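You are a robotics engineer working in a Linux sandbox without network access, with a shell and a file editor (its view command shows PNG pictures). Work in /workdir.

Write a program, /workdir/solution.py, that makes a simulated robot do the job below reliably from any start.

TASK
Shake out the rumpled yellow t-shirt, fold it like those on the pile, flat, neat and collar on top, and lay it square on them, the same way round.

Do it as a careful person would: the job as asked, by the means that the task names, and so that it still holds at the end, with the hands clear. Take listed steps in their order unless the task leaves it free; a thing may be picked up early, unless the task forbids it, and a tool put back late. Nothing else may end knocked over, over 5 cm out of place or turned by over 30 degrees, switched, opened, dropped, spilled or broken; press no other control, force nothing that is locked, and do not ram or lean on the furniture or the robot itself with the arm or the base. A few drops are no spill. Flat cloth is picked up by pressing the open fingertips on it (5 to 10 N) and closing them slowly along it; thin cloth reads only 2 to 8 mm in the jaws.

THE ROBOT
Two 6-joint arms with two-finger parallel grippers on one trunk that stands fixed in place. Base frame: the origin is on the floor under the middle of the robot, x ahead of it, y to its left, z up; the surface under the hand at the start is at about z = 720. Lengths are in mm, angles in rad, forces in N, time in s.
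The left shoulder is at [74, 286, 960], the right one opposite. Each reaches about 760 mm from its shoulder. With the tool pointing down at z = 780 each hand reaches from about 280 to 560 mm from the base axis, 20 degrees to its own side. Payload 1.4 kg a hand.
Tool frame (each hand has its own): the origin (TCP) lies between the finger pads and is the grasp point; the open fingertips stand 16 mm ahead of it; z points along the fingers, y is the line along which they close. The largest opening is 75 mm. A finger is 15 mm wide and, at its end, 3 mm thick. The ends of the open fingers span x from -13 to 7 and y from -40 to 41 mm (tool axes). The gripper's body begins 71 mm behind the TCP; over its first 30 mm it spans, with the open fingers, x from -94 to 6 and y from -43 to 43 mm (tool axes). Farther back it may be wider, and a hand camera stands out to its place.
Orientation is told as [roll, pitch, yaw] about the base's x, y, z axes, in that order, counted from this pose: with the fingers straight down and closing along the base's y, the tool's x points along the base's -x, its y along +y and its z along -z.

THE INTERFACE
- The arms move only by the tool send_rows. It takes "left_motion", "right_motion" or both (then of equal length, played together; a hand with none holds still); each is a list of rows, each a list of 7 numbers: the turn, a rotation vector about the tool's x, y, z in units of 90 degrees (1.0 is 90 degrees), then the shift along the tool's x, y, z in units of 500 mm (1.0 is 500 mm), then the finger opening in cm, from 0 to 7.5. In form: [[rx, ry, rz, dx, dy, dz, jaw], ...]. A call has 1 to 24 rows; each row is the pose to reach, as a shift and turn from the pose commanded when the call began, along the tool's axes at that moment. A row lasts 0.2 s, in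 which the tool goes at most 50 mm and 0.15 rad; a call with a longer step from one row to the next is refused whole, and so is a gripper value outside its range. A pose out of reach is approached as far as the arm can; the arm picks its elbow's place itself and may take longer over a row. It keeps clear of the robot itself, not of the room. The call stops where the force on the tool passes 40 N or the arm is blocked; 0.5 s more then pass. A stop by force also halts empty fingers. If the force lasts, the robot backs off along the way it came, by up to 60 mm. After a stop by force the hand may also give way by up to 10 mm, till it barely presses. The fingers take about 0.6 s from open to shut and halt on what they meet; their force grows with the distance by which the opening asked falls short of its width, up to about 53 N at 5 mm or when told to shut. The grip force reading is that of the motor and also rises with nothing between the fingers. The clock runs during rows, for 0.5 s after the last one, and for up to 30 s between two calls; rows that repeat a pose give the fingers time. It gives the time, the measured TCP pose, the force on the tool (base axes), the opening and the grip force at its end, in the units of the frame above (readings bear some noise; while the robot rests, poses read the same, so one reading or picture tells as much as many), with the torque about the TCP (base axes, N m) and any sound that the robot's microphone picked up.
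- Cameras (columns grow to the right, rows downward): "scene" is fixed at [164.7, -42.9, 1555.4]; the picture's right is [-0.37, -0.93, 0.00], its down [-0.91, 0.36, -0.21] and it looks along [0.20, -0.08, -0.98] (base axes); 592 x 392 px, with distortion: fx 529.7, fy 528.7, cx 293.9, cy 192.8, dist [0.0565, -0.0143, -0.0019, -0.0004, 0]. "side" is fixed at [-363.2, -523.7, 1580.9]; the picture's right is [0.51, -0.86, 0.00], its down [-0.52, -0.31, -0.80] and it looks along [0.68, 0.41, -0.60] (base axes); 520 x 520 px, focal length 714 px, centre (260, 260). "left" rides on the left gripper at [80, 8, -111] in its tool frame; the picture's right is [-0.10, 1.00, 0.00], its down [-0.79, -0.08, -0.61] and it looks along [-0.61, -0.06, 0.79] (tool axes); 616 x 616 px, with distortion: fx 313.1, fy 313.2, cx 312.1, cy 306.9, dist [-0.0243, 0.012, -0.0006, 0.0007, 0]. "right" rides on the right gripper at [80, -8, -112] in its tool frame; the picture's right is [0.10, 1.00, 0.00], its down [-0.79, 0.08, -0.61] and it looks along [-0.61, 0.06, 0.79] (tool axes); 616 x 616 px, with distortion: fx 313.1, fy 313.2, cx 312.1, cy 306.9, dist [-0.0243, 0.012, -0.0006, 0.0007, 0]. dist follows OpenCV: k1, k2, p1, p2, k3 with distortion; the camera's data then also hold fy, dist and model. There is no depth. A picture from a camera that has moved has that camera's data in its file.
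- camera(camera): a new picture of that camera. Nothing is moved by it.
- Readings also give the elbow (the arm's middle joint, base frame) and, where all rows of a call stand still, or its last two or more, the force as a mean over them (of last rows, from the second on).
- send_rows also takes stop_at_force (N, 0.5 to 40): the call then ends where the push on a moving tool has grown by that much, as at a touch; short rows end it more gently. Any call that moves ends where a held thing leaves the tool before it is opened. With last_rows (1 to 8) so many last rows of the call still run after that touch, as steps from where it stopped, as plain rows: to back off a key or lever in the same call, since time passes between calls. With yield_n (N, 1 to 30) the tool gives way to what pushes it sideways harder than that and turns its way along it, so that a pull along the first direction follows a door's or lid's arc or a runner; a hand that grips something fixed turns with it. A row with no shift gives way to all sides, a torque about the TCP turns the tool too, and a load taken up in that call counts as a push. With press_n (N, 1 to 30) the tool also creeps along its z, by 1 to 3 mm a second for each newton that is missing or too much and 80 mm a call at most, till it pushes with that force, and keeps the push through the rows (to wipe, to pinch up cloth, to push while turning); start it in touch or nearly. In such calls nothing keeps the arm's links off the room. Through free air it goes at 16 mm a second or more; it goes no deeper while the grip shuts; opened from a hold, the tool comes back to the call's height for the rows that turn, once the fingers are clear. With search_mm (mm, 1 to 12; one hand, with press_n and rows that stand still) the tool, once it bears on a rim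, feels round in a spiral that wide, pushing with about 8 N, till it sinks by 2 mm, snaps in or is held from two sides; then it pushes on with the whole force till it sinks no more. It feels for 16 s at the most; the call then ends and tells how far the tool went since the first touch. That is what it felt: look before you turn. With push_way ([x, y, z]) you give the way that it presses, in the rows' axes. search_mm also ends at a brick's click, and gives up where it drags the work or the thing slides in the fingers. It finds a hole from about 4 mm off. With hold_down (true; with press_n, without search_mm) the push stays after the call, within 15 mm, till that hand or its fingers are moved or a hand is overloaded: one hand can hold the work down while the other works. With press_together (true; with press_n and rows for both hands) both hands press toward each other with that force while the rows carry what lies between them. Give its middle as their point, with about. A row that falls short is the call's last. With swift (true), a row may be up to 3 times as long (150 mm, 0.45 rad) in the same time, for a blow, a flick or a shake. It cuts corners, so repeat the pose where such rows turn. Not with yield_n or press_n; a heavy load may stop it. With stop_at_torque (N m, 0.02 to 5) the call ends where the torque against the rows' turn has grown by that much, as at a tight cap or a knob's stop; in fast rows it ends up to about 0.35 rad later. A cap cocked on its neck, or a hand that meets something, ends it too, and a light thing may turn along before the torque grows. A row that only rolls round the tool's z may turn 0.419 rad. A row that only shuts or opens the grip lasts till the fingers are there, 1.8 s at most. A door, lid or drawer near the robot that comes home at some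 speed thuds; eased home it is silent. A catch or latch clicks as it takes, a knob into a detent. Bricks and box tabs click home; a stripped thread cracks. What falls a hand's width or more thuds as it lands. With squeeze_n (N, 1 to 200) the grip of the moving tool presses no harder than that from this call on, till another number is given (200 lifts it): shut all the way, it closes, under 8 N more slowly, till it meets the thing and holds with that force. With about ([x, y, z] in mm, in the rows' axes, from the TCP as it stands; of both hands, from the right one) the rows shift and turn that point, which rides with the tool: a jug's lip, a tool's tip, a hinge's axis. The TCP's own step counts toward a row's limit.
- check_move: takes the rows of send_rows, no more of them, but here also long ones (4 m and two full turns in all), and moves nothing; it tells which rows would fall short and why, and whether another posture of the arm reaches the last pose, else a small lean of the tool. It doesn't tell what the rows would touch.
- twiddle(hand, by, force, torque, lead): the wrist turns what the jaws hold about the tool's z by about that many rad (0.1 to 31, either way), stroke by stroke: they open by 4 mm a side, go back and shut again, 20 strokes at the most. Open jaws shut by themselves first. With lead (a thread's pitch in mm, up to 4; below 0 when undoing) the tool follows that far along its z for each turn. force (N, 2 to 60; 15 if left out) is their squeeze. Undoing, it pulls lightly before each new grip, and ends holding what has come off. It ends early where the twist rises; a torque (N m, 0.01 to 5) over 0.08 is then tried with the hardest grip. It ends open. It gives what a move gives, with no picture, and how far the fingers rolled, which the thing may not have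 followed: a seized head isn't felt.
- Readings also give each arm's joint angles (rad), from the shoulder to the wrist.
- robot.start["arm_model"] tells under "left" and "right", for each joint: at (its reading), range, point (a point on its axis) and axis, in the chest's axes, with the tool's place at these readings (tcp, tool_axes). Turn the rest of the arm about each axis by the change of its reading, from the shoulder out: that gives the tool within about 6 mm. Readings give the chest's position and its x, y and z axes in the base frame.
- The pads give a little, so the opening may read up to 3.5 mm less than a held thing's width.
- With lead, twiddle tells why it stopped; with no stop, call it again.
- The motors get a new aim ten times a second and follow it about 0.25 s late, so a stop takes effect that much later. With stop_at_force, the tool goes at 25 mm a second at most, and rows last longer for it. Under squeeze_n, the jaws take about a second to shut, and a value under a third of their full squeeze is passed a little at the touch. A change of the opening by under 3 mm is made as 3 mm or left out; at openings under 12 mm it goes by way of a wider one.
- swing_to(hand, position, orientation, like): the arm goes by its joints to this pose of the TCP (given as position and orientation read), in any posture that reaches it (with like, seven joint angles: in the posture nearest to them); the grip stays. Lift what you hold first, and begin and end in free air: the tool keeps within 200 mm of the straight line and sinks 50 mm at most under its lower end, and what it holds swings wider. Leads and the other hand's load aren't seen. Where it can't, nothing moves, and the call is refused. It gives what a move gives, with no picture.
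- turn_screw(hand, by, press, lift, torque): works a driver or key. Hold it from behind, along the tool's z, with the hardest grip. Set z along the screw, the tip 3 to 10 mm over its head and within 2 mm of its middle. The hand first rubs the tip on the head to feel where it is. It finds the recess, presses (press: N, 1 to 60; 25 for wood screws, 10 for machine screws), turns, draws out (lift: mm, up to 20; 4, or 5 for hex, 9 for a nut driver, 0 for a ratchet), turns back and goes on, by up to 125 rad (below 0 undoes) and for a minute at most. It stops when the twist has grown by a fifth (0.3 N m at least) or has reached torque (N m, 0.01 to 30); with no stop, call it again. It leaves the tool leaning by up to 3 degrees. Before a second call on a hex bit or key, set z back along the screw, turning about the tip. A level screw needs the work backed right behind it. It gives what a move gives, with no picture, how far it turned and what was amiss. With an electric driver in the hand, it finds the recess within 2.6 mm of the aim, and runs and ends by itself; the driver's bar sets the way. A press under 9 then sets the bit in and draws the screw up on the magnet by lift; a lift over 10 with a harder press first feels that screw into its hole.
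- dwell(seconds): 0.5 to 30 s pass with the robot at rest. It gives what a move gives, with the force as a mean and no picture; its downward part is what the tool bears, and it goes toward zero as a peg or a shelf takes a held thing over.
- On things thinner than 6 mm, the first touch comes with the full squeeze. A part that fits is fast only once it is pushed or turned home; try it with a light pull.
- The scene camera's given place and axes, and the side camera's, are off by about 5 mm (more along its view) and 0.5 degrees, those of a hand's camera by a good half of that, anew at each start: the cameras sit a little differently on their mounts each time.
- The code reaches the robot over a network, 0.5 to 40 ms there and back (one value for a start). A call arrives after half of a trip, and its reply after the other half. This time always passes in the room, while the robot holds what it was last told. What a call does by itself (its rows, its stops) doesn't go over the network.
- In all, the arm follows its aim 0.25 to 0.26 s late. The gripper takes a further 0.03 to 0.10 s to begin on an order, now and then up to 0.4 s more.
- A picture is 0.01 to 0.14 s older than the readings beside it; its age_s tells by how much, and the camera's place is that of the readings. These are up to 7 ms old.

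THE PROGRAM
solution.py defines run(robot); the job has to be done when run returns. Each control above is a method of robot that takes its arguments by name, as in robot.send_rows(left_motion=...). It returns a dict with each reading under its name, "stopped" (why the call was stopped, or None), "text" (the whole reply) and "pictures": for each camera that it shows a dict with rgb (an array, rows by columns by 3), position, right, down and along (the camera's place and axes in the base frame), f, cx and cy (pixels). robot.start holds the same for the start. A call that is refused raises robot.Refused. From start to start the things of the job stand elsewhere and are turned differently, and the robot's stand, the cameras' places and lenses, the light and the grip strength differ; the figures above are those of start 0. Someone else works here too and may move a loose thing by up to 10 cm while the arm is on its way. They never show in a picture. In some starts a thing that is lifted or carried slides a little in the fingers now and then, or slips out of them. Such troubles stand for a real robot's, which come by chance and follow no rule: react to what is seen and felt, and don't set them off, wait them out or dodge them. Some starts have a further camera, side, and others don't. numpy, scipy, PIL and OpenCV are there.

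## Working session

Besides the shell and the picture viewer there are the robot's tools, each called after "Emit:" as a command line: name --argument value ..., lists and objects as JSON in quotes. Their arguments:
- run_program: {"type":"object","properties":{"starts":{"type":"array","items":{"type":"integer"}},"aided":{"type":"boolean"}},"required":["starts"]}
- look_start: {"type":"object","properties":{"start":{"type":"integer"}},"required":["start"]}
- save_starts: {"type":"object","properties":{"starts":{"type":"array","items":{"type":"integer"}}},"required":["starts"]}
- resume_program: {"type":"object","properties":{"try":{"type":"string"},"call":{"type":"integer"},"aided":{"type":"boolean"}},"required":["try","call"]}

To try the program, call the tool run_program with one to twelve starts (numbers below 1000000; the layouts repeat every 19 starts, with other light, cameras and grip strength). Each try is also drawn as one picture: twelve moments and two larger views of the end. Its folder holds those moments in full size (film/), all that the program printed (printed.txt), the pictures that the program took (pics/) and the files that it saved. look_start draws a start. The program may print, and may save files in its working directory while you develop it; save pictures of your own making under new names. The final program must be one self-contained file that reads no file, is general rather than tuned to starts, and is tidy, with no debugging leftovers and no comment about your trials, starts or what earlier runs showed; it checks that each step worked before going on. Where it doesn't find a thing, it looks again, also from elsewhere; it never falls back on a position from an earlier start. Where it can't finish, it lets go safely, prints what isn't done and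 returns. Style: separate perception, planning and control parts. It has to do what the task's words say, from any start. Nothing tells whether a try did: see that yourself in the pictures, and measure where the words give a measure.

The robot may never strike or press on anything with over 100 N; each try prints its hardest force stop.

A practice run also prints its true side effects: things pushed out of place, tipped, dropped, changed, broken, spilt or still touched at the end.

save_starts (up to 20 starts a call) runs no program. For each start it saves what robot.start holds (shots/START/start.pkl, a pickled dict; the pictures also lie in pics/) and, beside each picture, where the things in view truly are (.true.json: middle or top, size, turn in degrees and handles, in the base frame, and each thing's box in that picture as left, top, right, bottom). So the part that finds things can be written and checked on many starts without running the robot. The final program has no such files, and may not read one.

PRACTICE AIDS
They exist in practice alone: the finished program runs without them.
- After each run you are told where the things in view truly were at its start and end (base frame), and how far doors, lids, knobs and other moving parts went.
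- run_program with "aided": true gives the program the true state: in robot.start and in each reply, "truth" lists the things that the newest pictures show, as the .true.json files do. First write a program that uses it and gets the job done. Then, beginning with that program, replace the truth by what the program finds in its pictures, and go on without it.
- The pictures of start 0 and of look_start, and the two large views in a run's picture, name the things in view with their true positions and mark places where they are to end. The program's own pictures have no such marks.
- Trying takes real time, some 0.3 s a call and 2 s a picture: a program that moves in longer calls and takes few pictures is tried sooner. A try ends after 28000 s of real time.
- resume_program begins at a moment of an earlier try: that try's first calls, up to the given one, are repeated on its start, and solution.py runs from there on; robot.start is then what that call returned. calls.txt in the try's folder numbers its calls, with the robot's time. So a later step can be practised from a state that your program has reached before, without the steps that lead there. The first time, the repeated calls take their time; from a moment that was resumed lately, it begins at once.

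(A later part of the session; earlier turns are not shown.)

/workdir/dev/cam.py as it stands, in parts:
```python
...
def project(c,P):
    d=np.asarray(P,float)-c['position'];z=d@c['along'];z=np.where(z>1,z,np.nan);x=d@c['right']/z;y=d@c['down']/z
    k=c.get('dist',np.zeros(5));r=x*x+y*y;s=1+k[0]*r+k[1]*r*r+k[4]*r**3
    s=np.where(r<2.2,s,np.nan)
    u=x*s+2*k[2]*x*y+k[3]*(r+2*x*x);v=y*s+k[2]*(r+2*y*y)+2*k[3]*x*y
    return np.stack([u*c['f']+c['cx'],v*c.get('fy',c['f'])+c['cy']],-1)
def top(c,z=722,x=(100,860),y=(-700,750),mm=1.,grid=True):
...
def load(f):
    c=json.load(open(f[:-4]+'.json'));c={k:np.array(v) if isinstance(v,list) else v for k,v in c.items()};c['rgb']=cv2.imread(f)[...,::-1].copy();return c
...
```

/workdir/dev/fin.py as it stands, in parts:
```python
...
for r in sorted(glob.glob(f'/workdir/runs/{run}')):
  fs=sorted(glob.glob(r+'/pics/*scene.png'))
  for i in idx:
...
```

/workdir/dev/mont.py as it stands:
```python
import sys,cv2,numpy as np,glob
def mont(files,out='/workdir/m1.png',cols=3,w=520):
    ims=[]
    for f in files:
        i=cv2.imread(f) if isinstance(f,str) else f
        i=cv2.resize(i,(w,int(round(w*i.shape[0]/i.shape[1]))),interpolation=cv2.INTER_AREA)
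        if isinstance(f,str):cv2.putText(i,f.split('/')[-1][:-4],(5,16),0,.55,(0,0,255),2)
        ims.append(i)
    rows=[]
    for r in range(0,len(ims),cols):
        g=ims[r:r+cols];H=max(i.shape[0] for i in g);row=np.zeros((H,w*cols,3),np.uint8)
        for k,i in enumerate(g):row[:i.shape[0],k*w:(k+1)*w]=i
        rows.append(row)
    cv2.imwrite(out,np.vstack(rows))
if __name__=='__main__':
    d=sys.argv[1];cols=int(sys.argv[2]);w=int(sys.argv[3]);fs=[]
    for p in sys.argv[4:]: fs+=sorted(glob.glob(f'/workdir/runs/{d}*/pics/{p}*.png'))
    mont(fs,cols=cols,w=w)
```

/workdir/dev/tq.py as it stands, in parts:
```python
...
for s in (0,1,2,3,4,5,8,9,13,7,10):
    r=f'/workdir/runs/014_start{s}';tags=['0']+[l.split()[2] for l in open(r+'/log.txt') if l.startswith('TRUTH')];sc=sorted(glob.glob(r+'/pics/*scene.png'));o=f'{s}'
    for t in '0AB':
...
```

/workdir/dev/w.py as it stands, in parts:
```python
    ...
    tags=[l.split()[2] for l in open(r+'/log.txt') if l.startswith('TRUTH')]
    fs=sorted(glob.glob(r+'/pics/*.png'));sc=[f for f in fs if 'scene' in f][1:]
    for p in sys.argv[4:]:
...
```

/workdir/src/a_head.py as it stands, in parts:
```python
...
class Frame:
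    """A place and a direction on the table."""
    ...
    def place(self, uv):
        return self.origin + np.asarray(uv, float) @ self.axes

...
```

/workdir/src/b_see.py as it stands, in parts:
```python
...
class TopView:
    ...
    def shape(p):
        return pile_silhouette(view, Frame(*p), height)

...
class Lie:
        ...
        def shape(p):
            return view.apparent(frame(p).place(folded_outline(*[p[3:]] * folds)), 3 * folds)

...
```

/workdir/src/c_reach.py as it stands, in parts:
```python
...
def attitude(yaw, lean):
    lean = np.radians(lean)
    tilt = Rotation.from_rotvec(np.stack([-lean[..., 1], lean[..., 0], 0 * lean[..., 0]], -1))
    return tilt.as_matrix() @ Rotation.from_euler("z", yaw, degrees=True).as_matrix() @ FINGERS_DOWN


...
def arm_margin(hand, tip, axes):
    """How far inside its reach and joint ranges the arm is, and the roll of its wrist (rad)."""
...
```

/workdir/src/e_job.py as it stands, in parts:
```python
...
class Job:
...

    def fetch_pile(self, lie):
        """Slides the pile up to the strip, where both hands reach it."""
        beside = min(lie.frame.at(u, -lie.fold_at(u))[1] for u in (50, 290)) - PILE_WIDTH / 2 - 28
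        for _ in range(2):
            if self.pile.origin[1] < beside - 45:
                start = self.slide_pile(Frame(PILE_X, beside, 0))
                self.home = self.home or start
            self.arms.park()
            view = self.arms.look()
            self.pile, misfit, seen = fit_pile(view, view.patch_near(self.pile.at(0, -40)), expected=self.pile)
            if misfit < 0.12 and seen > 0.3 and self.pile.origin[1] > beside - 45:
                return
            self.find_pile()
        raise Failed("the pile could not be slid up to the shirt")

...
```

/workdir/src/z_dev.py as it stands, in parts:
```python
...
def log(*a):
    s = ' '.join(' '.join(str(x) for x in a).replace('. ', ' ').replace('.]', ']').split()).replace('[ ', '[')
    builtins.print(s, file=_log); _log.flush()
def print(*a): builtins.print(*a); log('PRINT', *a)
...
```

```bash
cd /workdir/dev; python3 - <<'E'
import glob,re
from cam import *
from mont import mont
ims=[]
for r in sorted(glob.glob('/workdir/runs/015_*')):
    L=[l for l in open(r+'/log.txt') if l.startswith('PIC') and ' scene ' in l]
    fs=sorted(glob.glob(r+'/pics/*scene.png'))[1:]
    k=[i for i,l in enumerate(L) if 'fetch_pile' in l]
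    if not k: 
        k=[len(L)-1]
    im=top(load(fs[k[-1]]),y=(-330,330),x=(130,700),mm=660/380)
    cv2.putText(im,r.split('start')[-1],(40,im.shape[0]-8),0,.55,(255,255,255),2);ims.append(im)
mont(ims,cols=4,w=380)
E
```

```text
(no output)
```

View /workdir/m1.png

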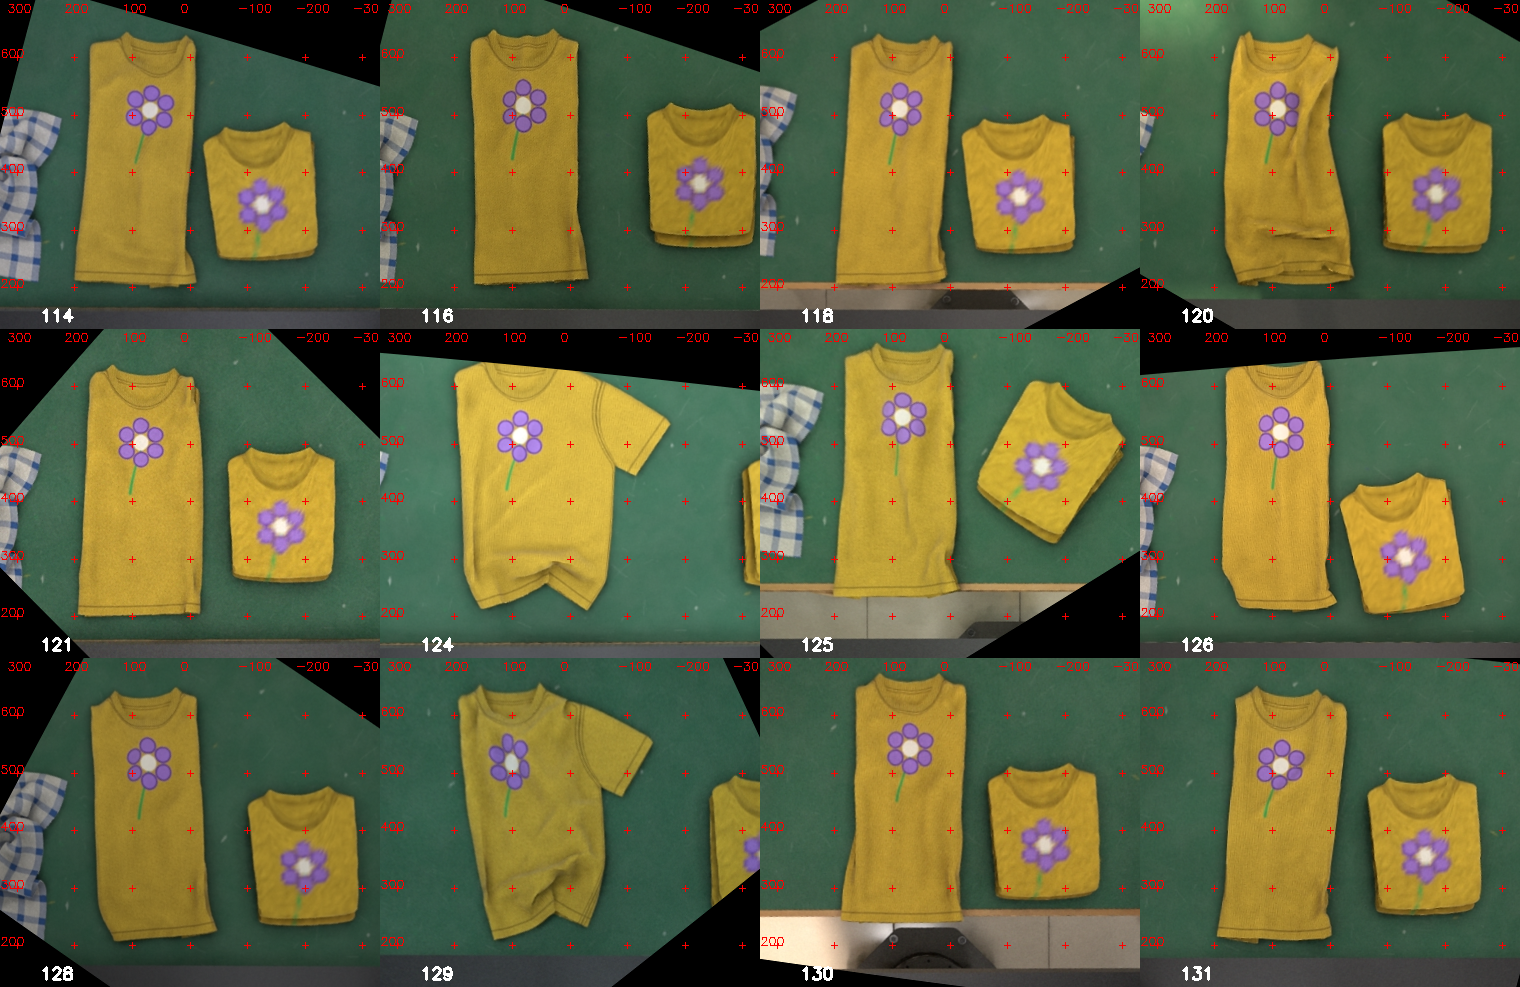

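```bash
cd /workdir/dev; for e in e1 e2 e3 e4 e5 e6 e7 e8 e9 e10; do echo "=== $e $(wc -l < $e.py)"; grep -E '^def |^#|"""' $e.py | cut -c1-150| head -12; done; ls ../runs | sed 's/_start.*//' | uniq -c | tr '\n' ' '; cat e10.py | cut -c1-220
```

```text
=== e1 30
def run(robot):
=== e2 36
def run(robot):
=== e3 36
def run(robot):
=== e4 32
def run(robot):
=== e5 26
def run(robot):
=== e6 50
def blob(c,near,z):
def run(robot):
=== e7 35
def probe(g,tag,spec):
def run(robot):
=== e8 42
def blob(c,near,z):
def frame2(p,uv,q,uvq):
def lid(g,F,s,op,uh,path,force=10):
def run(robot):
=== e9 56
def lid(g,F,s,op,path,vs=92,first=False,force=10):
def run(robot):
=== e10 61
def run(robot):
      1 003       4 004       2 005       4 006       8 007       1 008       1 009       1 010       2 011       8 012      12 013      12 014      12 015 def run(robot):
    g=Rig(robot);t=shirt(robot.start['truth']);F=frame(t);cy=t['centre'][1];L=LAY[int(t['centre'][0])]
    V=dict(A='part',C='pile',Z=150,vh=92,vs=92,d=62,re='x')
    V.update({0:dict(),1:dict(Z=185),2:dict(Z=125,vh=84),3:dict(A='shake',Z=165,vh=84,vs=88),4:dict(C='lid',Z=140),5:dict(C='lid',Z=140,re='y'),
      9:dict(C='lid',Z=175,re='y',A='shake'),10:dict(A='sh',Z=150,d=75),13:dict(A='shake',Z=150,d=75),7:dict(A='sh',C='lid',Z=110),8:dict(C='hang',vh=82,vs=80),17:dict(Z=230,vh=84,vs=82)}[L]);print(V)
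    g.go({h:[([330,SIGN[h]*420,900],SIGN[h]*20)] for h in HANDS},step=48)
    if V['A']=='sh':
        yaw=np.degrees(np.arctan2(*(F(1,0)-F(0,0))[::-1]))
        for h in HANDS:take(g,h,F(385,SIGN[h]*135),yaw,(0,0),44)
        D=np.linalg.norm(g.tip('left')-g.tip('right'))/2
        def way(pp): return {h:[(np.r_[x,SIGN[h]*D,ZT+z],0) for x,z in pp] for h in HANDS}
        g.go(way([(520,160),(400,330),(330,420),(370,430),(320,420),(370,430),(300,420)]),step=48,hold=1);tell(g,'sh',1)
        g.go(way([(290,400),(330,330),(565,45),(590,18)]),step=35);g.grip(HANDS,30)
        g.go({h:[(g.tip(h)+[10,0,70],None,g.lean(h)),away(h)] for h in HANDS},step=48)
        t=tell(g,'shaken');F=frame(t)
    yA=F(220,92)[1];yf=170;k=yA-yf
    if V['A']=='shake': path=([(-30,100,0),(-120-k*.0,210,0),(-290,275,1),(-250,285,1),(-295,270,1),(-250,285,1),(-295,275,1)],[(-270,240,1),(-60,45,1),(-4,20,1)])
    else:
        a=min(-150+k,-215)
        path=([(-30,100,0),(-110,195,0),(a,205,1)],[(a+20,170,1),(-34,35,1),(-4,20,1)])
    lid(g,F,1,path,V['vh'],V['vs'],yf)
    t=tell(g,'A');c=np.array(t['own_corners'])[:,:2];widths(blob(g.pic,t['centre'],726),'A')
    F=frame2(c[1],(0,-166.5),t['neck'][:2],(436,0))
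    lid(g,F,-1,([(-25,80,0),(-80,140,0),(-115,163,0)],[(-60,60,0),(-7,20,0)]),V['vh'],V['vs'])
    t=tell(g,'B',1);P=blob(g.pic,t['centre'],728);nk=np.array(t['neck'][:2]);widths(P,'B')
    (cx,cy),(w,l),a=cv2.minAreaRect(P.astype(np.float32));print('rect',np.round([cx,cy,w,l,a]))
    a=(a+45)%90-45;u=heading(a);v=heading(a+90);c=nk-218*u;d=V['d'];Z=V['Z']
    Q=P[np.abs((P-c)@u)<25];e=(Q-c)@v;c=c+v*(e.max()+e.min())/2
    if V['C']=='pile':
        g.look('right');pl=piles(g.truth+robot.start['truth'])[0];px,py,_=pl['centre'];yp=P[:,1].min()-95-22
        push(g,(px,py-95-7-20),(0,1),20+yp-py,-90)
        g.go({'right':[([330,-380,880],60)]},step=48)
        tell(g,'pile');pl=piles(g.truth)[0];px,py,_=pl['centre'];print('pile',pl['centre'],pl['yaw'])
    for h in HANDS:take(g,h,c+SIGN[h]*d*v,a-SIGN[h]*90,SIGN[h]*28*v,55,10,ZT+8,20)
    g.say('up');d=np.linalg.norm(g.tip('left')-g.tip('right'))/2;x,y=c
    def way(pp): return {h:[(np.r_[x,y+SIGN[h]*d,ZT+z],-SIGN[h]*90,(0,SIGN[h]*28)) for x,y,z in pp] for h in HANDS}
    if V['C']=='pile':
        g.go(way([(x+40,y,Z*.6),(x+110,y,Z),(580,y,Z)]),step=30);tell(g,'far',1);g.look('left')
        g.go(way([(580,py,Z)]),step=30);g.say('side');tell(g,'side',1);g.look('left')
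        g.go(way([(520,py,Z),(px+20,py,115)]),step=25);g.look('left')
        g.go(way([(px-70,py,78),(px-88,py,70)]),step=25)
    elif V['C']=='lid':
        g.go(way([(x+30,y,Z*.6),(x+90,y,Z),(x+150,y,Z)]),step=30);tell(g,'far',1);g.look('left')
        g.go(way([(x+80,y,Z*.9),(x-110,y,45),(x-145,y,28)]),step=25)
    else:
        g.go(way([(x,y,130),(x+30,y,225),(x+90,y,225)]),step=30);tell(g,'far',1);g.look('left')
        g.go(way([(x+70,y,180),(x-115,y,45),(x-145,y,28)]),step=25)
    g.say('laid');g.grip(HANDS,30)
    g.go({h:[(g.tip(h)+[-14,0,10],None,g.lean(h)),(g.tip(h)+[-16,SIGN[h]*20,90],None,g.lean(h)),away(h)] for h in HANDS},step=45)
    t=tell(g,'C',1);P=blob(g.pic,t['centre'],t['top_z']-20);widths(P,'C');print([(p['centre'],p['yaw']) for p in piles(g.truth)])
    if V['C']=='lid':
        xs=t['neck'][0]-5;Q=P[np.abs(P[:,0]-xs+45)<6,1];y=(Q.max()+Q.min())/2;w=(Q.max()-Q.min())/2
        for h in HANDS:
            if V['re']=='x':take(g,h,(xs-27,y+SIGN[h]*(w-24)),-SIGN[h]*90,(0,SIGN[h]*20),70,12,ZT+14)
            else:take(g,h,(xs-42,y+SIGN[h]*(w-22)),0,(0,0),64,12,ZT+14)
        p={h:g.tip(h) for h in HANDS};l={h:g.lean(h) for h in HANDS}
        def way(pp): return {h:[(np.r_[x,p[h][1],ZT+z],None,l[h]) for x,z in pp] for h in HANDS}
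        g.go(way([(xs-60,110),(330,230),(290,230)]),step=35,hold=1);tell(g,'carry',1);g.look('left')
        g.go(way([(310,185),(455,45),(480,24)]),step=25);g.grip(HANDS,30)
        g.go({h:[(g.tip(h)+[14,0,10],None,g.lean(h)),(g.tip(h)+[16,SIGN[h]*20,90],None,g.lean(h)),away(h)] for h in HANDS},step=45)
        t=tell(g,'end',1);widths(blob(g.pic,t['centre'],t['top_z']-20),'end')
```

```bash
cd /workdir/dev; sed -n 1,60p e9.py | cut -c1-200 | grep -n -E "V\.|V=|C'\]|print" | head -20; echo; grep -n -E "V\.|V=|C'\]" e8.py e6.py | cut -c1-260; ls ../runs | grep -E '^01[23]' | tr '\n' ' '; ls ../runs/015_start121/film
```

```text
26:    V=dict(d=65,lean=28,op=70,force=14,path='hang',vs=92,dd=0,dl=0)
27:    V.update({0:{},1:dict(d=48,lean=36),2:dict(d=82,op=60),3:dict(path='min'),4:dict(path='lid'),5:dict(path='z'),9:dict(vs=75),10:dict(path='min',vs=78),13:dict(path='lid',d=50,lean=35),7:dict(dd=6),
35:    (cx,cy),(w,l),a=cv2.minAreaRect(P.astype(np.float32));print('rect',np.round([cx,cy,w,l,a]))

012_start0 012_start1 012_start17 012_start2 012_start3 012_start4 012_start5 012_start9 013_start0 013_start1 013_start10 013_start13 013_start17 013_start2 013_start3 013_start4 013_start5 013_start7 013_start8 013_start9 00_0s.png
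01_12s.png
02_30s.png
03_38s.png
04_54s.png
05_74s.png
06_87s.png
07_102s.png
08_120s.png
09_126s.png
10_153s.png
11_166s.png
```

View /workdir/runs/015_start121/film.png

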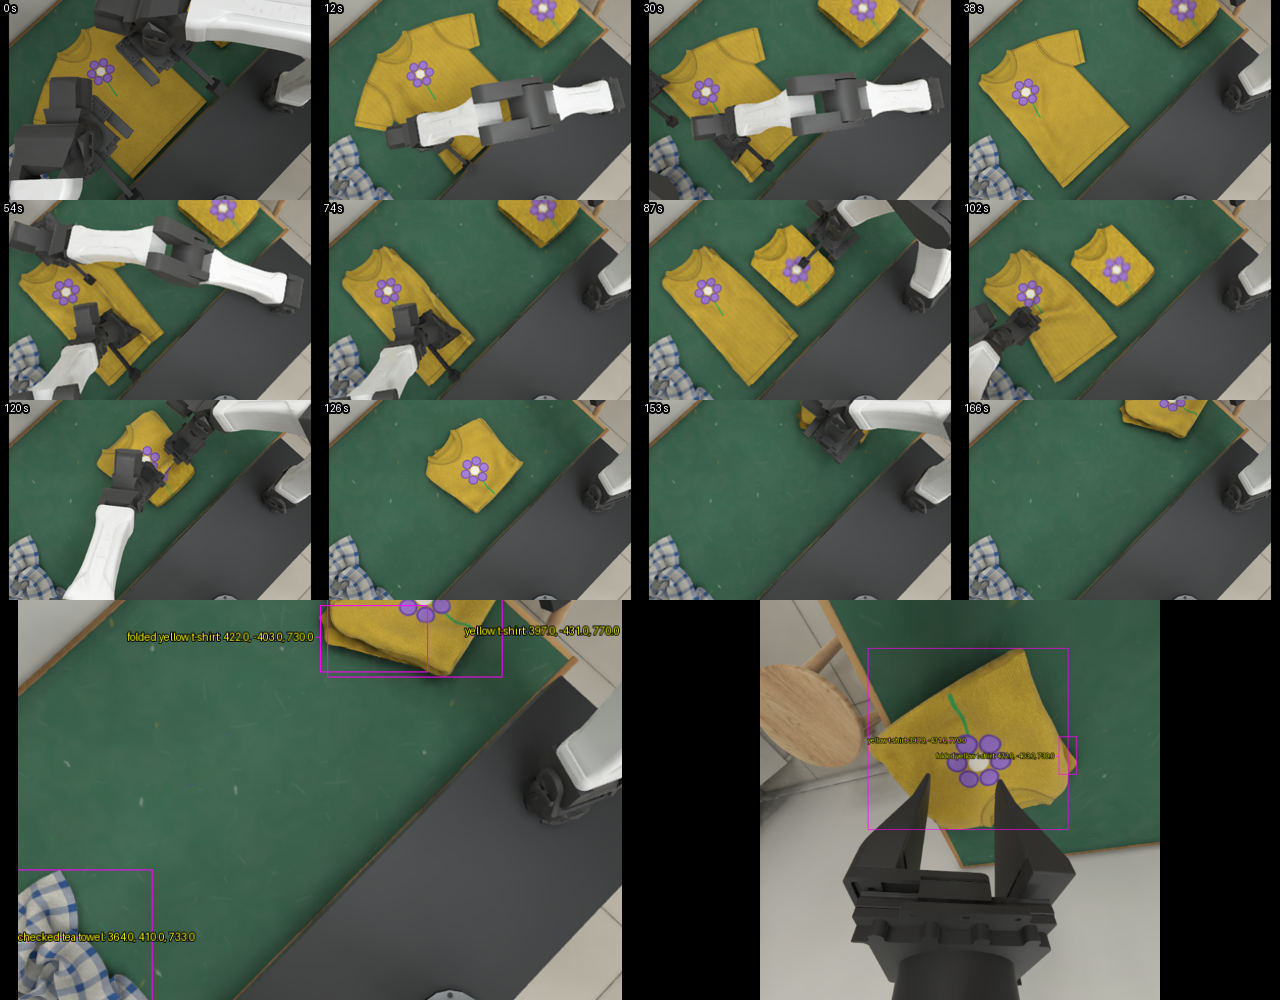

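```bash
cd /workdir/runs; sed -n '60,75p' 015_start116/calls.txt | cut -c1-200; cd ../dev; cat > ov.py <<'E'
import sys,glob,re
sys.path.insert(0,'/workdir/dev')
from cam import *
from mont import mont
exec(''.join(open(f'/workdir/src/{f}.py').read() for f in ('a_head','b_see')))
ims=[]
for s,k in ((114,1),(120,1),(125,1),(126,1),(114,2),(120,2),(121,2),(131,2)):
    r=f'/workdir/runs/015_start{s}'
    fs=sorted(glob.glob(r+'/pics/*right.png'))[1:]
    L=open(r+'/log.txt').read().split('\n');ii=[i for i,l in enumerate(L) if l.startswith('PIC') and ' right ' in l]
    c=load(fs[k]);l=L[ii[k]];f=[float(x) for x in re.search(r'F\((.*?)\)',L[ii[k]+1]).group(1).split(',')]
    tr=eval(l.split()[-1]);im=c['rgb'][...,::-1].copy()
    for F,col in ((Frame(*f),(0,0,255)),(Frame(tr[0][0],tr[0][1],tr[1]+90),(255,255,255))):
        for z in (722,762):
            P=np.c_[F.place([(-114,-94),(114,-94),(114,94),(-114,94)]),[z]*4];P=np.vstack([np.linspace(P[i],P[(i+1)%4],20) for i in range(4)])
            for q in project(c,P):
                if np.all(np.abs(q)<2000):cv2.circle(im,tuple(int(v) for v in q),2,col,-1)
    cv2.putText(im,f'{s} {f}',(5,600),0,.8,(255,255,0),2);ims.append(im)
mont(ims,cols=4,w=380)
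E
sed -i 's/^exec(\(.*\))$/_p=project;exec(\1);project=_p/' ov.py; python3 ov.py
```

```text
(no output)
```

View /workdir/m1.png

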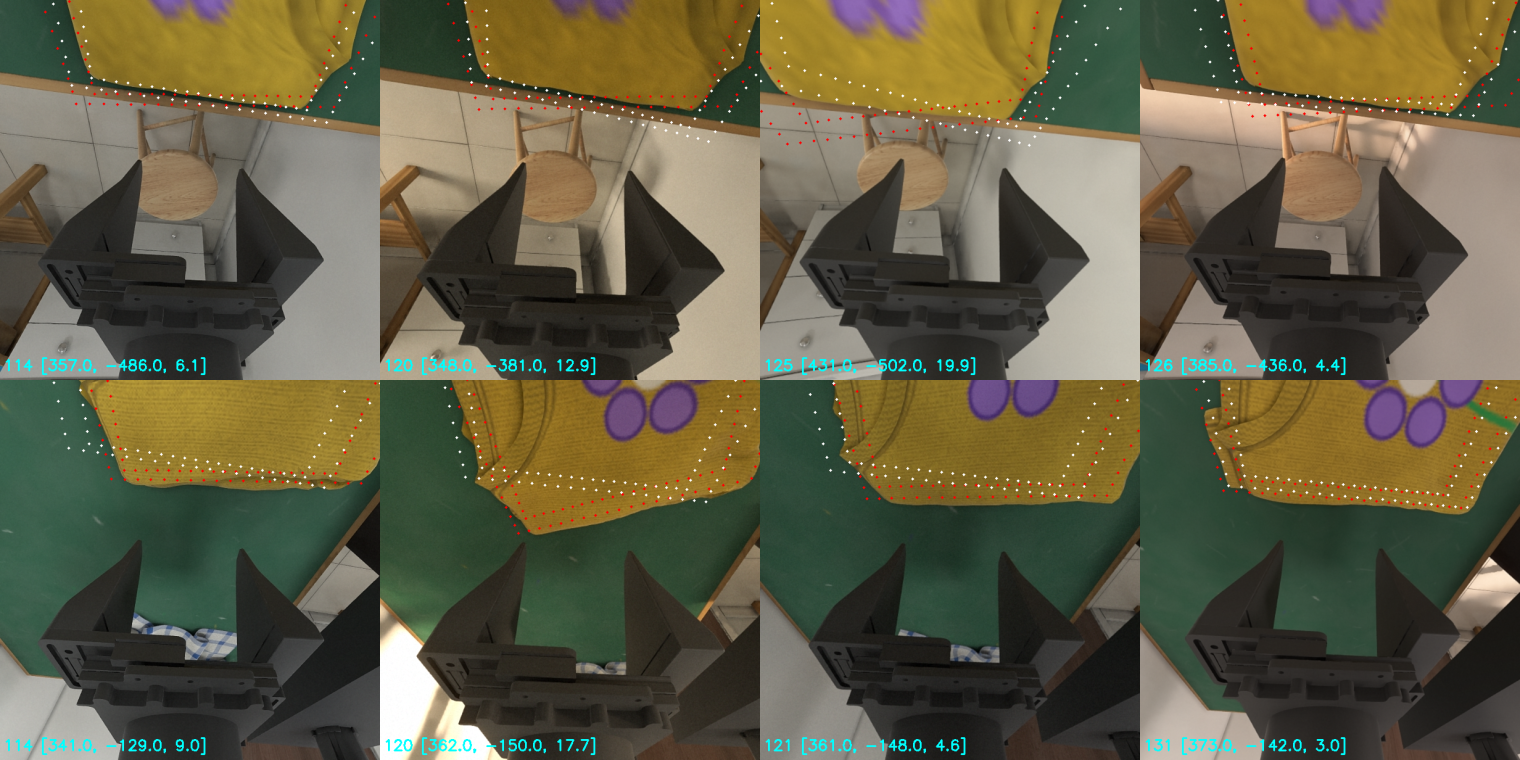

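```bash
cd /workdir/runs; tail -12 015_start116/calls.txt | cut -c1-200; ls 015_start116/film 015_start128/film | tr '\n' ' '; cd ../dev; python3 - <<'E'
from mont import mont
import glob
mont(sorted(glob.glob('/workdir/runs/015_start116/film/*'))[-3:]+sorted(glob.glob('/workdir/runs/015_start128/film/*'))[-3:],cols=3,w=480)
E
cd ../src; python3 - <<'E'
exec(''.join(open(f'/workdir/src/{f}.py').read() for f in ('a_head','b_see','c_reach')))
for y in range(-600,-180,40):
  print(y,[ (np.round(arm_margin('right',np.array([364,y,731.]),attitude(yaw,np.array(l,float))),2).tolist()) for yaw,l in ((-90,(0,0)),(-90,(0,-20)),(90,(0,0)),(90,(0,20)))])
E
```

```text
46 79.1 s send_rows
47 80.0 s send_rows
48 83.1 s send_rows
49 83.1 s camera
50 85.8 s send_rows
51 85.8 s camera
52 87.0 s send_rows
53 90.8 s send_rows
54 92.2 s send_rows
55 95.1 s send_rows
56 95.1 s camera
57 95.1 s camera
015_start116/film: 00_0s.png 01_6s.png 02_14s.png 03_27s.png 04_40s.png 05_45s.png 06_56s.png 07_61s.png 08_73s.png 09_83s.png 10_91s.png 11_95s.png  015_start128/film: 00_0s.png 01_6s.png 02_14s.png 03_25s.png 04_39s.png 05_43s.png 06_54s.png 07_59s.png 08_71s.png 09_81s.png 10_89s.png 11_93s.png -600 [[66.07, 0.72], [-0.02, 0.62], [127.58, -2.27], [151.57, -2.17]]
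-560 [[95.17, 0.79], [32.08, 0.67], [152.02, -2.19], [150.52, -2.07]]
-520 [[122.4, 0.86], [62.95, 0.72], [160.0, -2.1], [149.52, -1.96]]
-480 [[147.35, 0.94], [92.35, 0.79], [160.0, -1.99], [148.67, -1.83]]
-440 [[160.0, 1.03], [119.95, 0.86], [160.0, -1.88], [148.11, -1.7]]
-400 [[160.0, 1.13], [145.37, 0.95], [160.0, -1.75], [147.94, -1.56]]
-360 [[160.0, 1.24], [150.72, 1.05], [156.16, -1.62], [148.19, -1.42]]
-320 [[160.0, 1.36], [149.7, 1.16], [156.65, -1.49], [148.81, -1.29]]
-280 [[156.65, 1.49], [148.81, 1.29], [160.0, -1.36], [149.7, -1.16]]
-240 [[156.16, 1.62], [148.19, 1.42], [160.0, -1.24], [150.72, -1.05]]
-200 [[160.0, 1.75], [147.94, 1.56], [160.0, -1.13], [145.37, -0.95]]
```

View /workdir/m1.png

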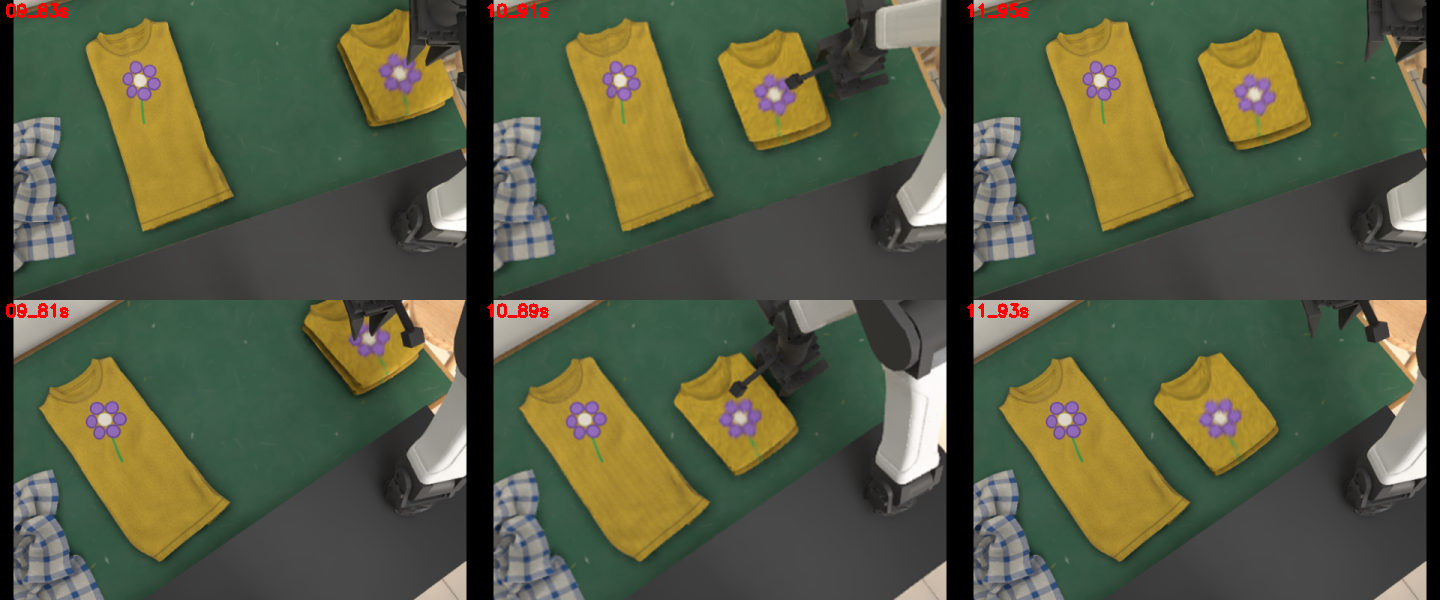

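```bash
cd /workdir/dev; sed -n '22,50p' e6.py | cut -c1-190; echo ======; sed -n '22,42p' e8.py | cut -c1-190; echo =====; sed -n '38,56p' e9.py | cut -c1-170
```

```text
    g.go({h:[(g.tip(h)+[20,0,10],None),(g.tip(h)+[25,0,80],None)] for h in HANDS},step=20)
    park(g);t=tell(g,'B',0)
    # half fold
    c=np.array(t['own_corners']);nk=np.array(t['neck']);yh=(c[0,1]+c[1,1])/2;xh=(c[0,0]+c[1,0])/2
    h='right';op=44
    pinch(g,{h:(np.array([xh,yh+10]),0)},op,9,mode=1,top=728)
    y0=g.tip(h)[1];uin=10+op/2;L=222-uin;y1=y0+2*L-52
    way=[]
    for a in (25,50,70,90,110,130,155,180):
        f=(1-np.cos(np.radians(a)))/2
        way.append(([xh+(nk[0]-xh)*f,y0+(y1-y0)*f,745+.8*L*np.sin(np.radians(a))],0))
    g.go({h:way[:4]},step=30);g.say('mid',[h]);g.look('right');g.look('scene')
    g.go({h:way[4:]},step=30);g.say('end',[h]);g.look('right')
    g.grip([h],25)
    g.go({h:[(g.tip(h)+[0,15,10],None),(g.tip(h)+[0,15,80],None)]},step=20)
    park(g,[h]);t=tell(g,'half',0)
    # carry
    nk=np.array(t['neck']);P=blob(g.look('scene'),np.array(t['centre'][:2]),735);m=np.abs(P[:,0]-nk[0])<30;yf=P[m,1].min();print('fold edge',yf,P.min(0),P.max(0))
    pinch(g,{h:(np.array([nk[0],yf+4]),0)},60,9,mode=1,top=735)
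    p=g.tip(h)
    g.go({h:[(p+[0,30,90],0),(p+[0,90,190],0),(p+[-30,130,275],0)]},step=30);g.say('hang',[h]);tell(g,'hang',1);g.look(h)
    g.go({h:[([480,-200,1030],60),([480,-438,1020],88)]},step=40,hold=3);g.say('over',[h]);tell(g,'over',1);g.look(h)
    way=[([486-225*np.sin(np.radians(a))*1.0,-438,775+215*np.cos(np.radians(a))*(1-.15*np.sin(np.radians(2*a)))],88) for a in (0,15,30,45,60,75,88)]
    g.go({h:way[:4]},step=25);g.say('lay',[h]);g.look('side')
    g.go({h:way[4:]},step=25);g.say('laid',[h]);g.look('side')
    g.grip([h],35)
    g.go({h:[(g.tip(h)+[-10,0,10],None),(g.tip(h)+[-10,0,90],None),([330,-438,1000],0)]},step=25);g.look(h)
    g.go({h:[([300,-100,1000],30),([250,40,1000],30)]},step=45)
    tell(g,'end',1)
======
    park(g)
def run(robot):
    g=Rig(robot);t=shirt(robot.start['truth']);F=frame(t);cy=t['centre'][1];L=LAY[int(t['centre'][0])]
    op,vin,zl,k={0:(50,150,160,0),1:(50,150,160,12),2:(40,150,165,12),3:(50,190,160,12),4:(60,150,155,12),5:(50,110,165,12),9:(44,170,160,12),17:(50,130,160,12)}[L]
    s=1 if cy<0 else -1;uh=max(45,255-F(0,0)[0]);e=-op/2+6
    drag=np.clip(abs(cy)+30,50,120)
    lid(g,F,s,op,uh,([(-30,100,0),(-110,195,0),(-150,200,0)],[(-130,170,0),(drag-30,35,k),(drag,18,k)]))
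    t=tell(g,'A',1);c=np.array(t['own_corners'])[:,:2]
    F=frame2(c[1] if s>0 else c[0],(0,-s*166.5),t['neck'][:2],(436,0));uh=max(45,255-F(0,0)[0])
    lid(g,F,-s,op,uh,([(-25,80,0),(-80,140,0),(-vin,zl,0)],[(-60,60,k),(-5,18,k)]))
    t=tell(g,'B',1);P=blob(g.pic,t['centre'],728);nk=np.array(t['neck'][:2])
    (cx,cy),(w,l),a=cv2.minAreaRect(P.astype(np.float32));print('rect',np.round([cx,cy,w,l,a]))
    a=(a+45)%90-45;u=heading(a);v=heading(a+90);c=nk-214*u;c=c+v*((np.array([cx,cy])-c)@v)
    pinch(g,{h:(c+SIGN[h]*65*v,a-SIGN[h]*90,SIGN[h]*28*v) for h in HANDS},55,10,top=ZT+8,pics=True);g.say('up')
    def way(pp): return {h:[(np.r_[c[0]+a,c[1]+SIGN[h]*66,ZT+z],-SIGN[h]*90,(0,SIGN[h]*28)) for a,z in pp] for h in HANDS}
    g.go(way([(0,130),(30,235),(90,235)]),step=30,hold=2);g.say('hang');tell(g,'hang',1)
    for h in HANDS:g.look(h)
    g.go(way([(70,190),(-130,45),(-160,28)]),step=25);g.say('laid')
    g.grip(HANDS,30)
    g.go({h:[(g.tip(h)+[-14,0,10],None,g.lean(h)),(g.tip(h)+[-16,SIGN[h]*20,90],None,g.lean(h))] for h in HANDS},step=25)
    park(g);tell(g,'end',1)
=====
        c=nk-38*u;d=88
        pinch(g,{h:(c+SIGN[h]*d*v,a,(0,0)) for h in HANDS},50,12,top=ZT+8,pics=True);g.say('up')
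        def way(pp): return {h:[(np.r_[x,c[1]+SIGN[h]*(d-4),ZT+z],0,(0,SIGN[h]*10)) for x,z in pp] for h in HANDS}
        g.go(way([(540,150),(450,330),(480,415)]),hold=2);g.say('hang');tell(g,'hang',1)
        for h in HANDS:g.look(h)
        g.go(way([(480,385),(270,190)]),step=30);tell(g,'half',1)
        g.go(way([(290,180),(380,140),(455,35)]),step=30);g.say('laid')
    else:
        pinch(g,{h:(c+SIGN[h]*d*v,a-SIGN[h]*90,SIGN[h]*ln*v) for h in HANDS},V['op'],V['force'],top=ZT+8);g.say('up')
        def way(pp): return {h:[(np.r_[c[0]+a,c[1]+SIGN[h]*(d+V['dd']),ZT+z],-SIGN[h]*90,(0,SIGN[h]*(ln+V['dl']))) for a,z in pp] for h in HANDS}
        up,down={'hang':([(0,130),(30,225),(90,225)],[(70,180),(-125,45),(-155,28)]),
                 'min':([(0,100),(30,165),(70,170)],[(0,150),(-125,45),(-155,28)]),
                 'lid':([(20,80),(70,140),(140,172),(190,175)],[(120,150),(40,70),(-5,28)])}[V['path']]
        g.go(way(up),step=30,hold=1);g.say('hang');tell(g,'hang',1)
        g.look('left')
        g.go(way(down),step=25);g.say('laid')
    g.grip(HANDS,30)
    g.go({h:[(g.tip(h)+[-22,0,0],None,g.lean(h)),(g.tip(h)+[-26,SIGN[h]*20,90],None,g.lean(h)),([330,SIGN[h]*420,880],SIGN[h]*20)] for h in HANDS},step=45)
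    tell(g,'end',1)
```

```bash
cd /workdir; for r in 012_start5 013_start5; do grep -c "path='z'" runs/$r/solution.py; done; cat runs/013_start5/printed.txt 2>/dev/null| cut -c1-250 | tail -14; ls runs/013_start5/pics | grep png | tr '\n' ' '
```

```text
0
1
000_left.png 000_right.png 000_scene.png 000_side.png 029_scene.png 055_scene.png 056_side.png 062_left.png 066_right.png 070_left.png 071_right.png 074_scene.png 075_side.png 076_left.png 077_right.png 079_scene.png 080_side.png 085_scene.png 086_side.png 
```

```bash
cd /workdir/dev; python3 mont.py 013_start5 4 380 055 074 075 076 079 080 085 086; tail -8 ../runs/013_start5/log.txt | cut -c1-300
```

```text
[51] t=93.1 press |r [598 -92 727] y-1 l[-20 0] d[10 5 -1] F[-2 -1 5] w49.8 0.1
[53] t=94.2 shut |r [602 -84 727] y-1 l[-20 0] d[14 13 -1] F[-0 1 6] w2.2 50.6
[56] t=95.4 up |l [591 74 735] y-1 l[-22 0] d[2 -5 -2] F[-4 0 1] w3.4 50.7 |r [592 -88 732] y-1 l[-20 0] d[4 9 -2] F[1 2 -0] w2.2 51.1
[57] t=99.0 hang |l [477 73 1125] y0 l[-32 28] d[-3 -1 -10] F[0 -2 1] w3.4 51.1 |r [480 -90 1128] y0 l[-32 -26] d[-0 4 -7] F[0 1 -0] w2.2 51.3
TRUTH 58 hang [[451,0,967],1148,[[433,101,751],[416,-118,751],[457,-130,1008],[495,58,982]],[515,-4,1131]] real 1255
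TRUTH 63 half [[294,9,795],925,[[439,145,722],[433,-122,724],[241,-115,798],[291,72,784]],[309,-4,898]] real 1287
[65] t=104.5 laid |l [452 71 753] y0 l[-0 10] d[-3 -3 -2] F[-3 1 -0] w3.4 50.8 |r [454 -89 756] y0 l[-0 -10] d[-1 4 1] F[-4 0 0] w2.2 51.3
TRUTH 68 end [[362,7,733],765,[[438,153,722],[439,-123,725],[346,-154,742],[343,74,725]],[487,-1,722]] real 1329
```

View /workdir/m1.png

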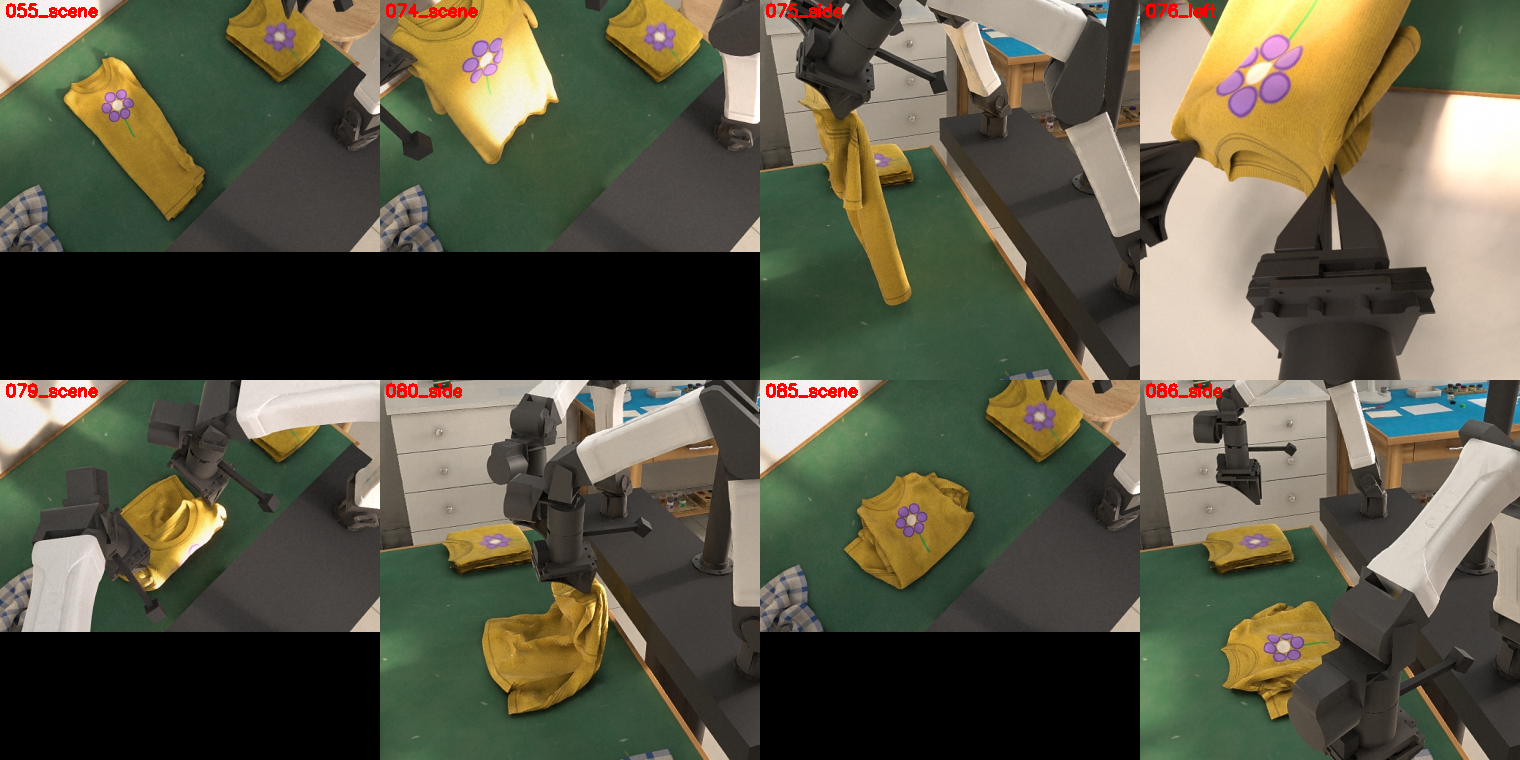

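```bash
cd /workdir/dev; python3 - <<'E'
import glob,re
from cam import *
from mont import mont
ims=[]
for s in (2,0,1,17,3,8,7,4,5,9):
    r=f'/workdir/runs/014_start{s}'
    L=open(r+'/log.txt').read().split('\n')
    V=L[0]
    T=[l.split() for l in L if l.startswith('TRUTH')]
    fs=sorted(glob.glob(r+'/pics/*scene.png'))[1:]
    tags=[t[2] for t in T]
    print(s,V,tags,len(fs))
    for tag,z in (('B',728),('C',770 if 'pile' in V else 740)):
        if tag not in tags: continue
        t=T[tags.index(tag)];c=eval(t[3])[0]
        im=top(load(fs[tags.index(tag)]),z=z,y=(c[1]-150,c[1]+150),x=(c[0]-150+80*(tag=='B'),c[0]+150+80*(tag=='B')),mm=1,grid=False)
        for k in (56,244):cv2.line(im,(k,0),(k,300),(255,255,255),1)
        cv2.putText(im,f"{s} {tag} "+re.sub("[{}' ]","",V)[7:36],(2,im.shape[0]-8),0,.45,(255,255,255),1);ims.append(im)
mont(ims,cols=6,w=250)
E
```

```text
2 {'A': 'part', 'C': 'pile', 'Z': 125, 'vh': 84, 'vs': 92, 'd': 62, 're': 'x'} ['A', 'B', 'pile', 'far', 'side', 'C'] 6
0 {'A': 'part', 'C': 'pile', 'Z': 150, 'vh': 92, 'vs': 92, 'd': 62, 're': 'x'} ['A', 'B', 'pile', 'far', 'side', 'C'] 6
1 {'A': 'part', 'C': 'pile', 'Z': 185, 'vh': 92, 'vs': 92, 'd': 62, 're': 'x'} ['A', 'B', 'pile', 'far', 'side', 'C'] 6
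17 {'A': 'part', 'C': 'pile', 'Z': 230, 'vh': 84, 'vs': 82, 'd': 62, 're': 'x'} ['A', 'B', 'pile', 'far', 'side', 'C'] 6
3 {'A': 'shake', 'C': 'pile', 'Z': 165, 'vh': 84, 'vs': 88, 'd': 62, 're': 'x'} ['A', 'B', 'pile', 'far', 'side', 'C'] 6
8 {'A': 'part', 'C': 'hang', 'Z': 150, 'vh': 82, 'vs': 80, 'd': 62, 're': 'x'} ['A', 'B', 'far', 'C'] 4
7 {'A': 'sh', 'C': 'lid', 'Z': 110, 'vh': 92, 'vs': 92, 'd': 62, 're': 'x'} ['sh', 'shaken', 'A', 'B', 'far', 'C', 'carry', 'end'] 8
4 {'A': 'part', 'C': 'lid', 'Z': 140, 'vh': 92, 'vs': 92, 'd': 62, 're': 'x'} ['A', 'B', 'far', 'C', 'carry', 'end'] 6
5 {'A': 'part', 'C': 'lid', 'Z': 140, 'vh': 92, 'vs': 92, 'd': 62, 're': 'y'} ['A', 'B', 'far', 'C', 'carry', 'end'] 6
9 {'A': 'shake', 'C': 'lid', 'Z': 175, 'vh': 92, 'vs': 92, 'd': 62, 're': 'y'} ['A', 'B', 'far', 'C', 'carry', 'end'] 6
```

View /workdir/m1.png

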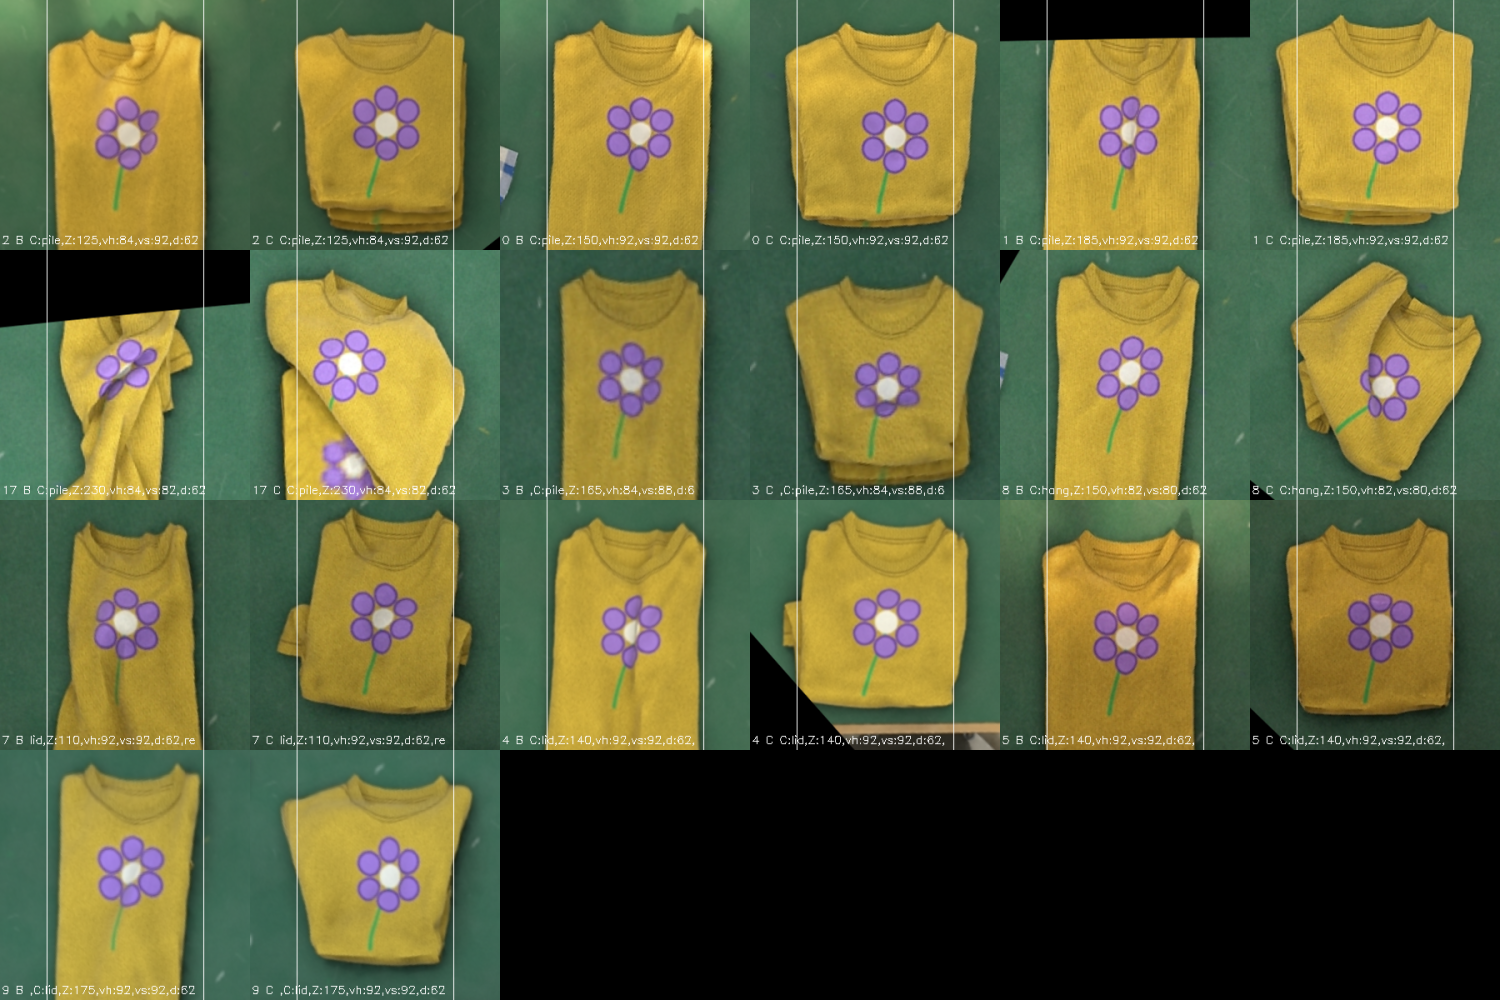

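```bash
cd /workdir/dev; python3 - <<'E'
import glob,re
from cam import *
from mont import mont
ims=[]
for s in (2,0,3):
    r=f'/workdir/runs/014_start{s}'
    fs=sorted(glob.glob(r+'/pics/*.png'))
    sc=[f for f in fs if 'scene' in f][1:]
    a=fs.index(sc[3]);b=fs.index(sc[5])
    sel=fs[a:b];print(s,[f.split('/')[-1] for f in sel])
    ims+=[f for f in sel if 'left' not in f][:4]+[f for f in sel if 'left' in f][-1:]
    while len(ims)%5: ims.append(np.zeros((10,10,3),np.uint8))
mont(ims,cols=5,w=320)
E
```

```text
2 ['079_scene.png', '080_side.png', '081_left.png', '083_scene.png', '084_side.png', '085_left.png', '087_left.png']
0 ['079_scene.png', '080_side.png', '081_left.png', '083_scene.png', '084_side.png', '085_left.png', '087_left.png']
3 ['080_scene.png', '081_side.png', '082_left.png', '084_scene.png', '085_side.png', '086_left.png', '088_left.png']
```

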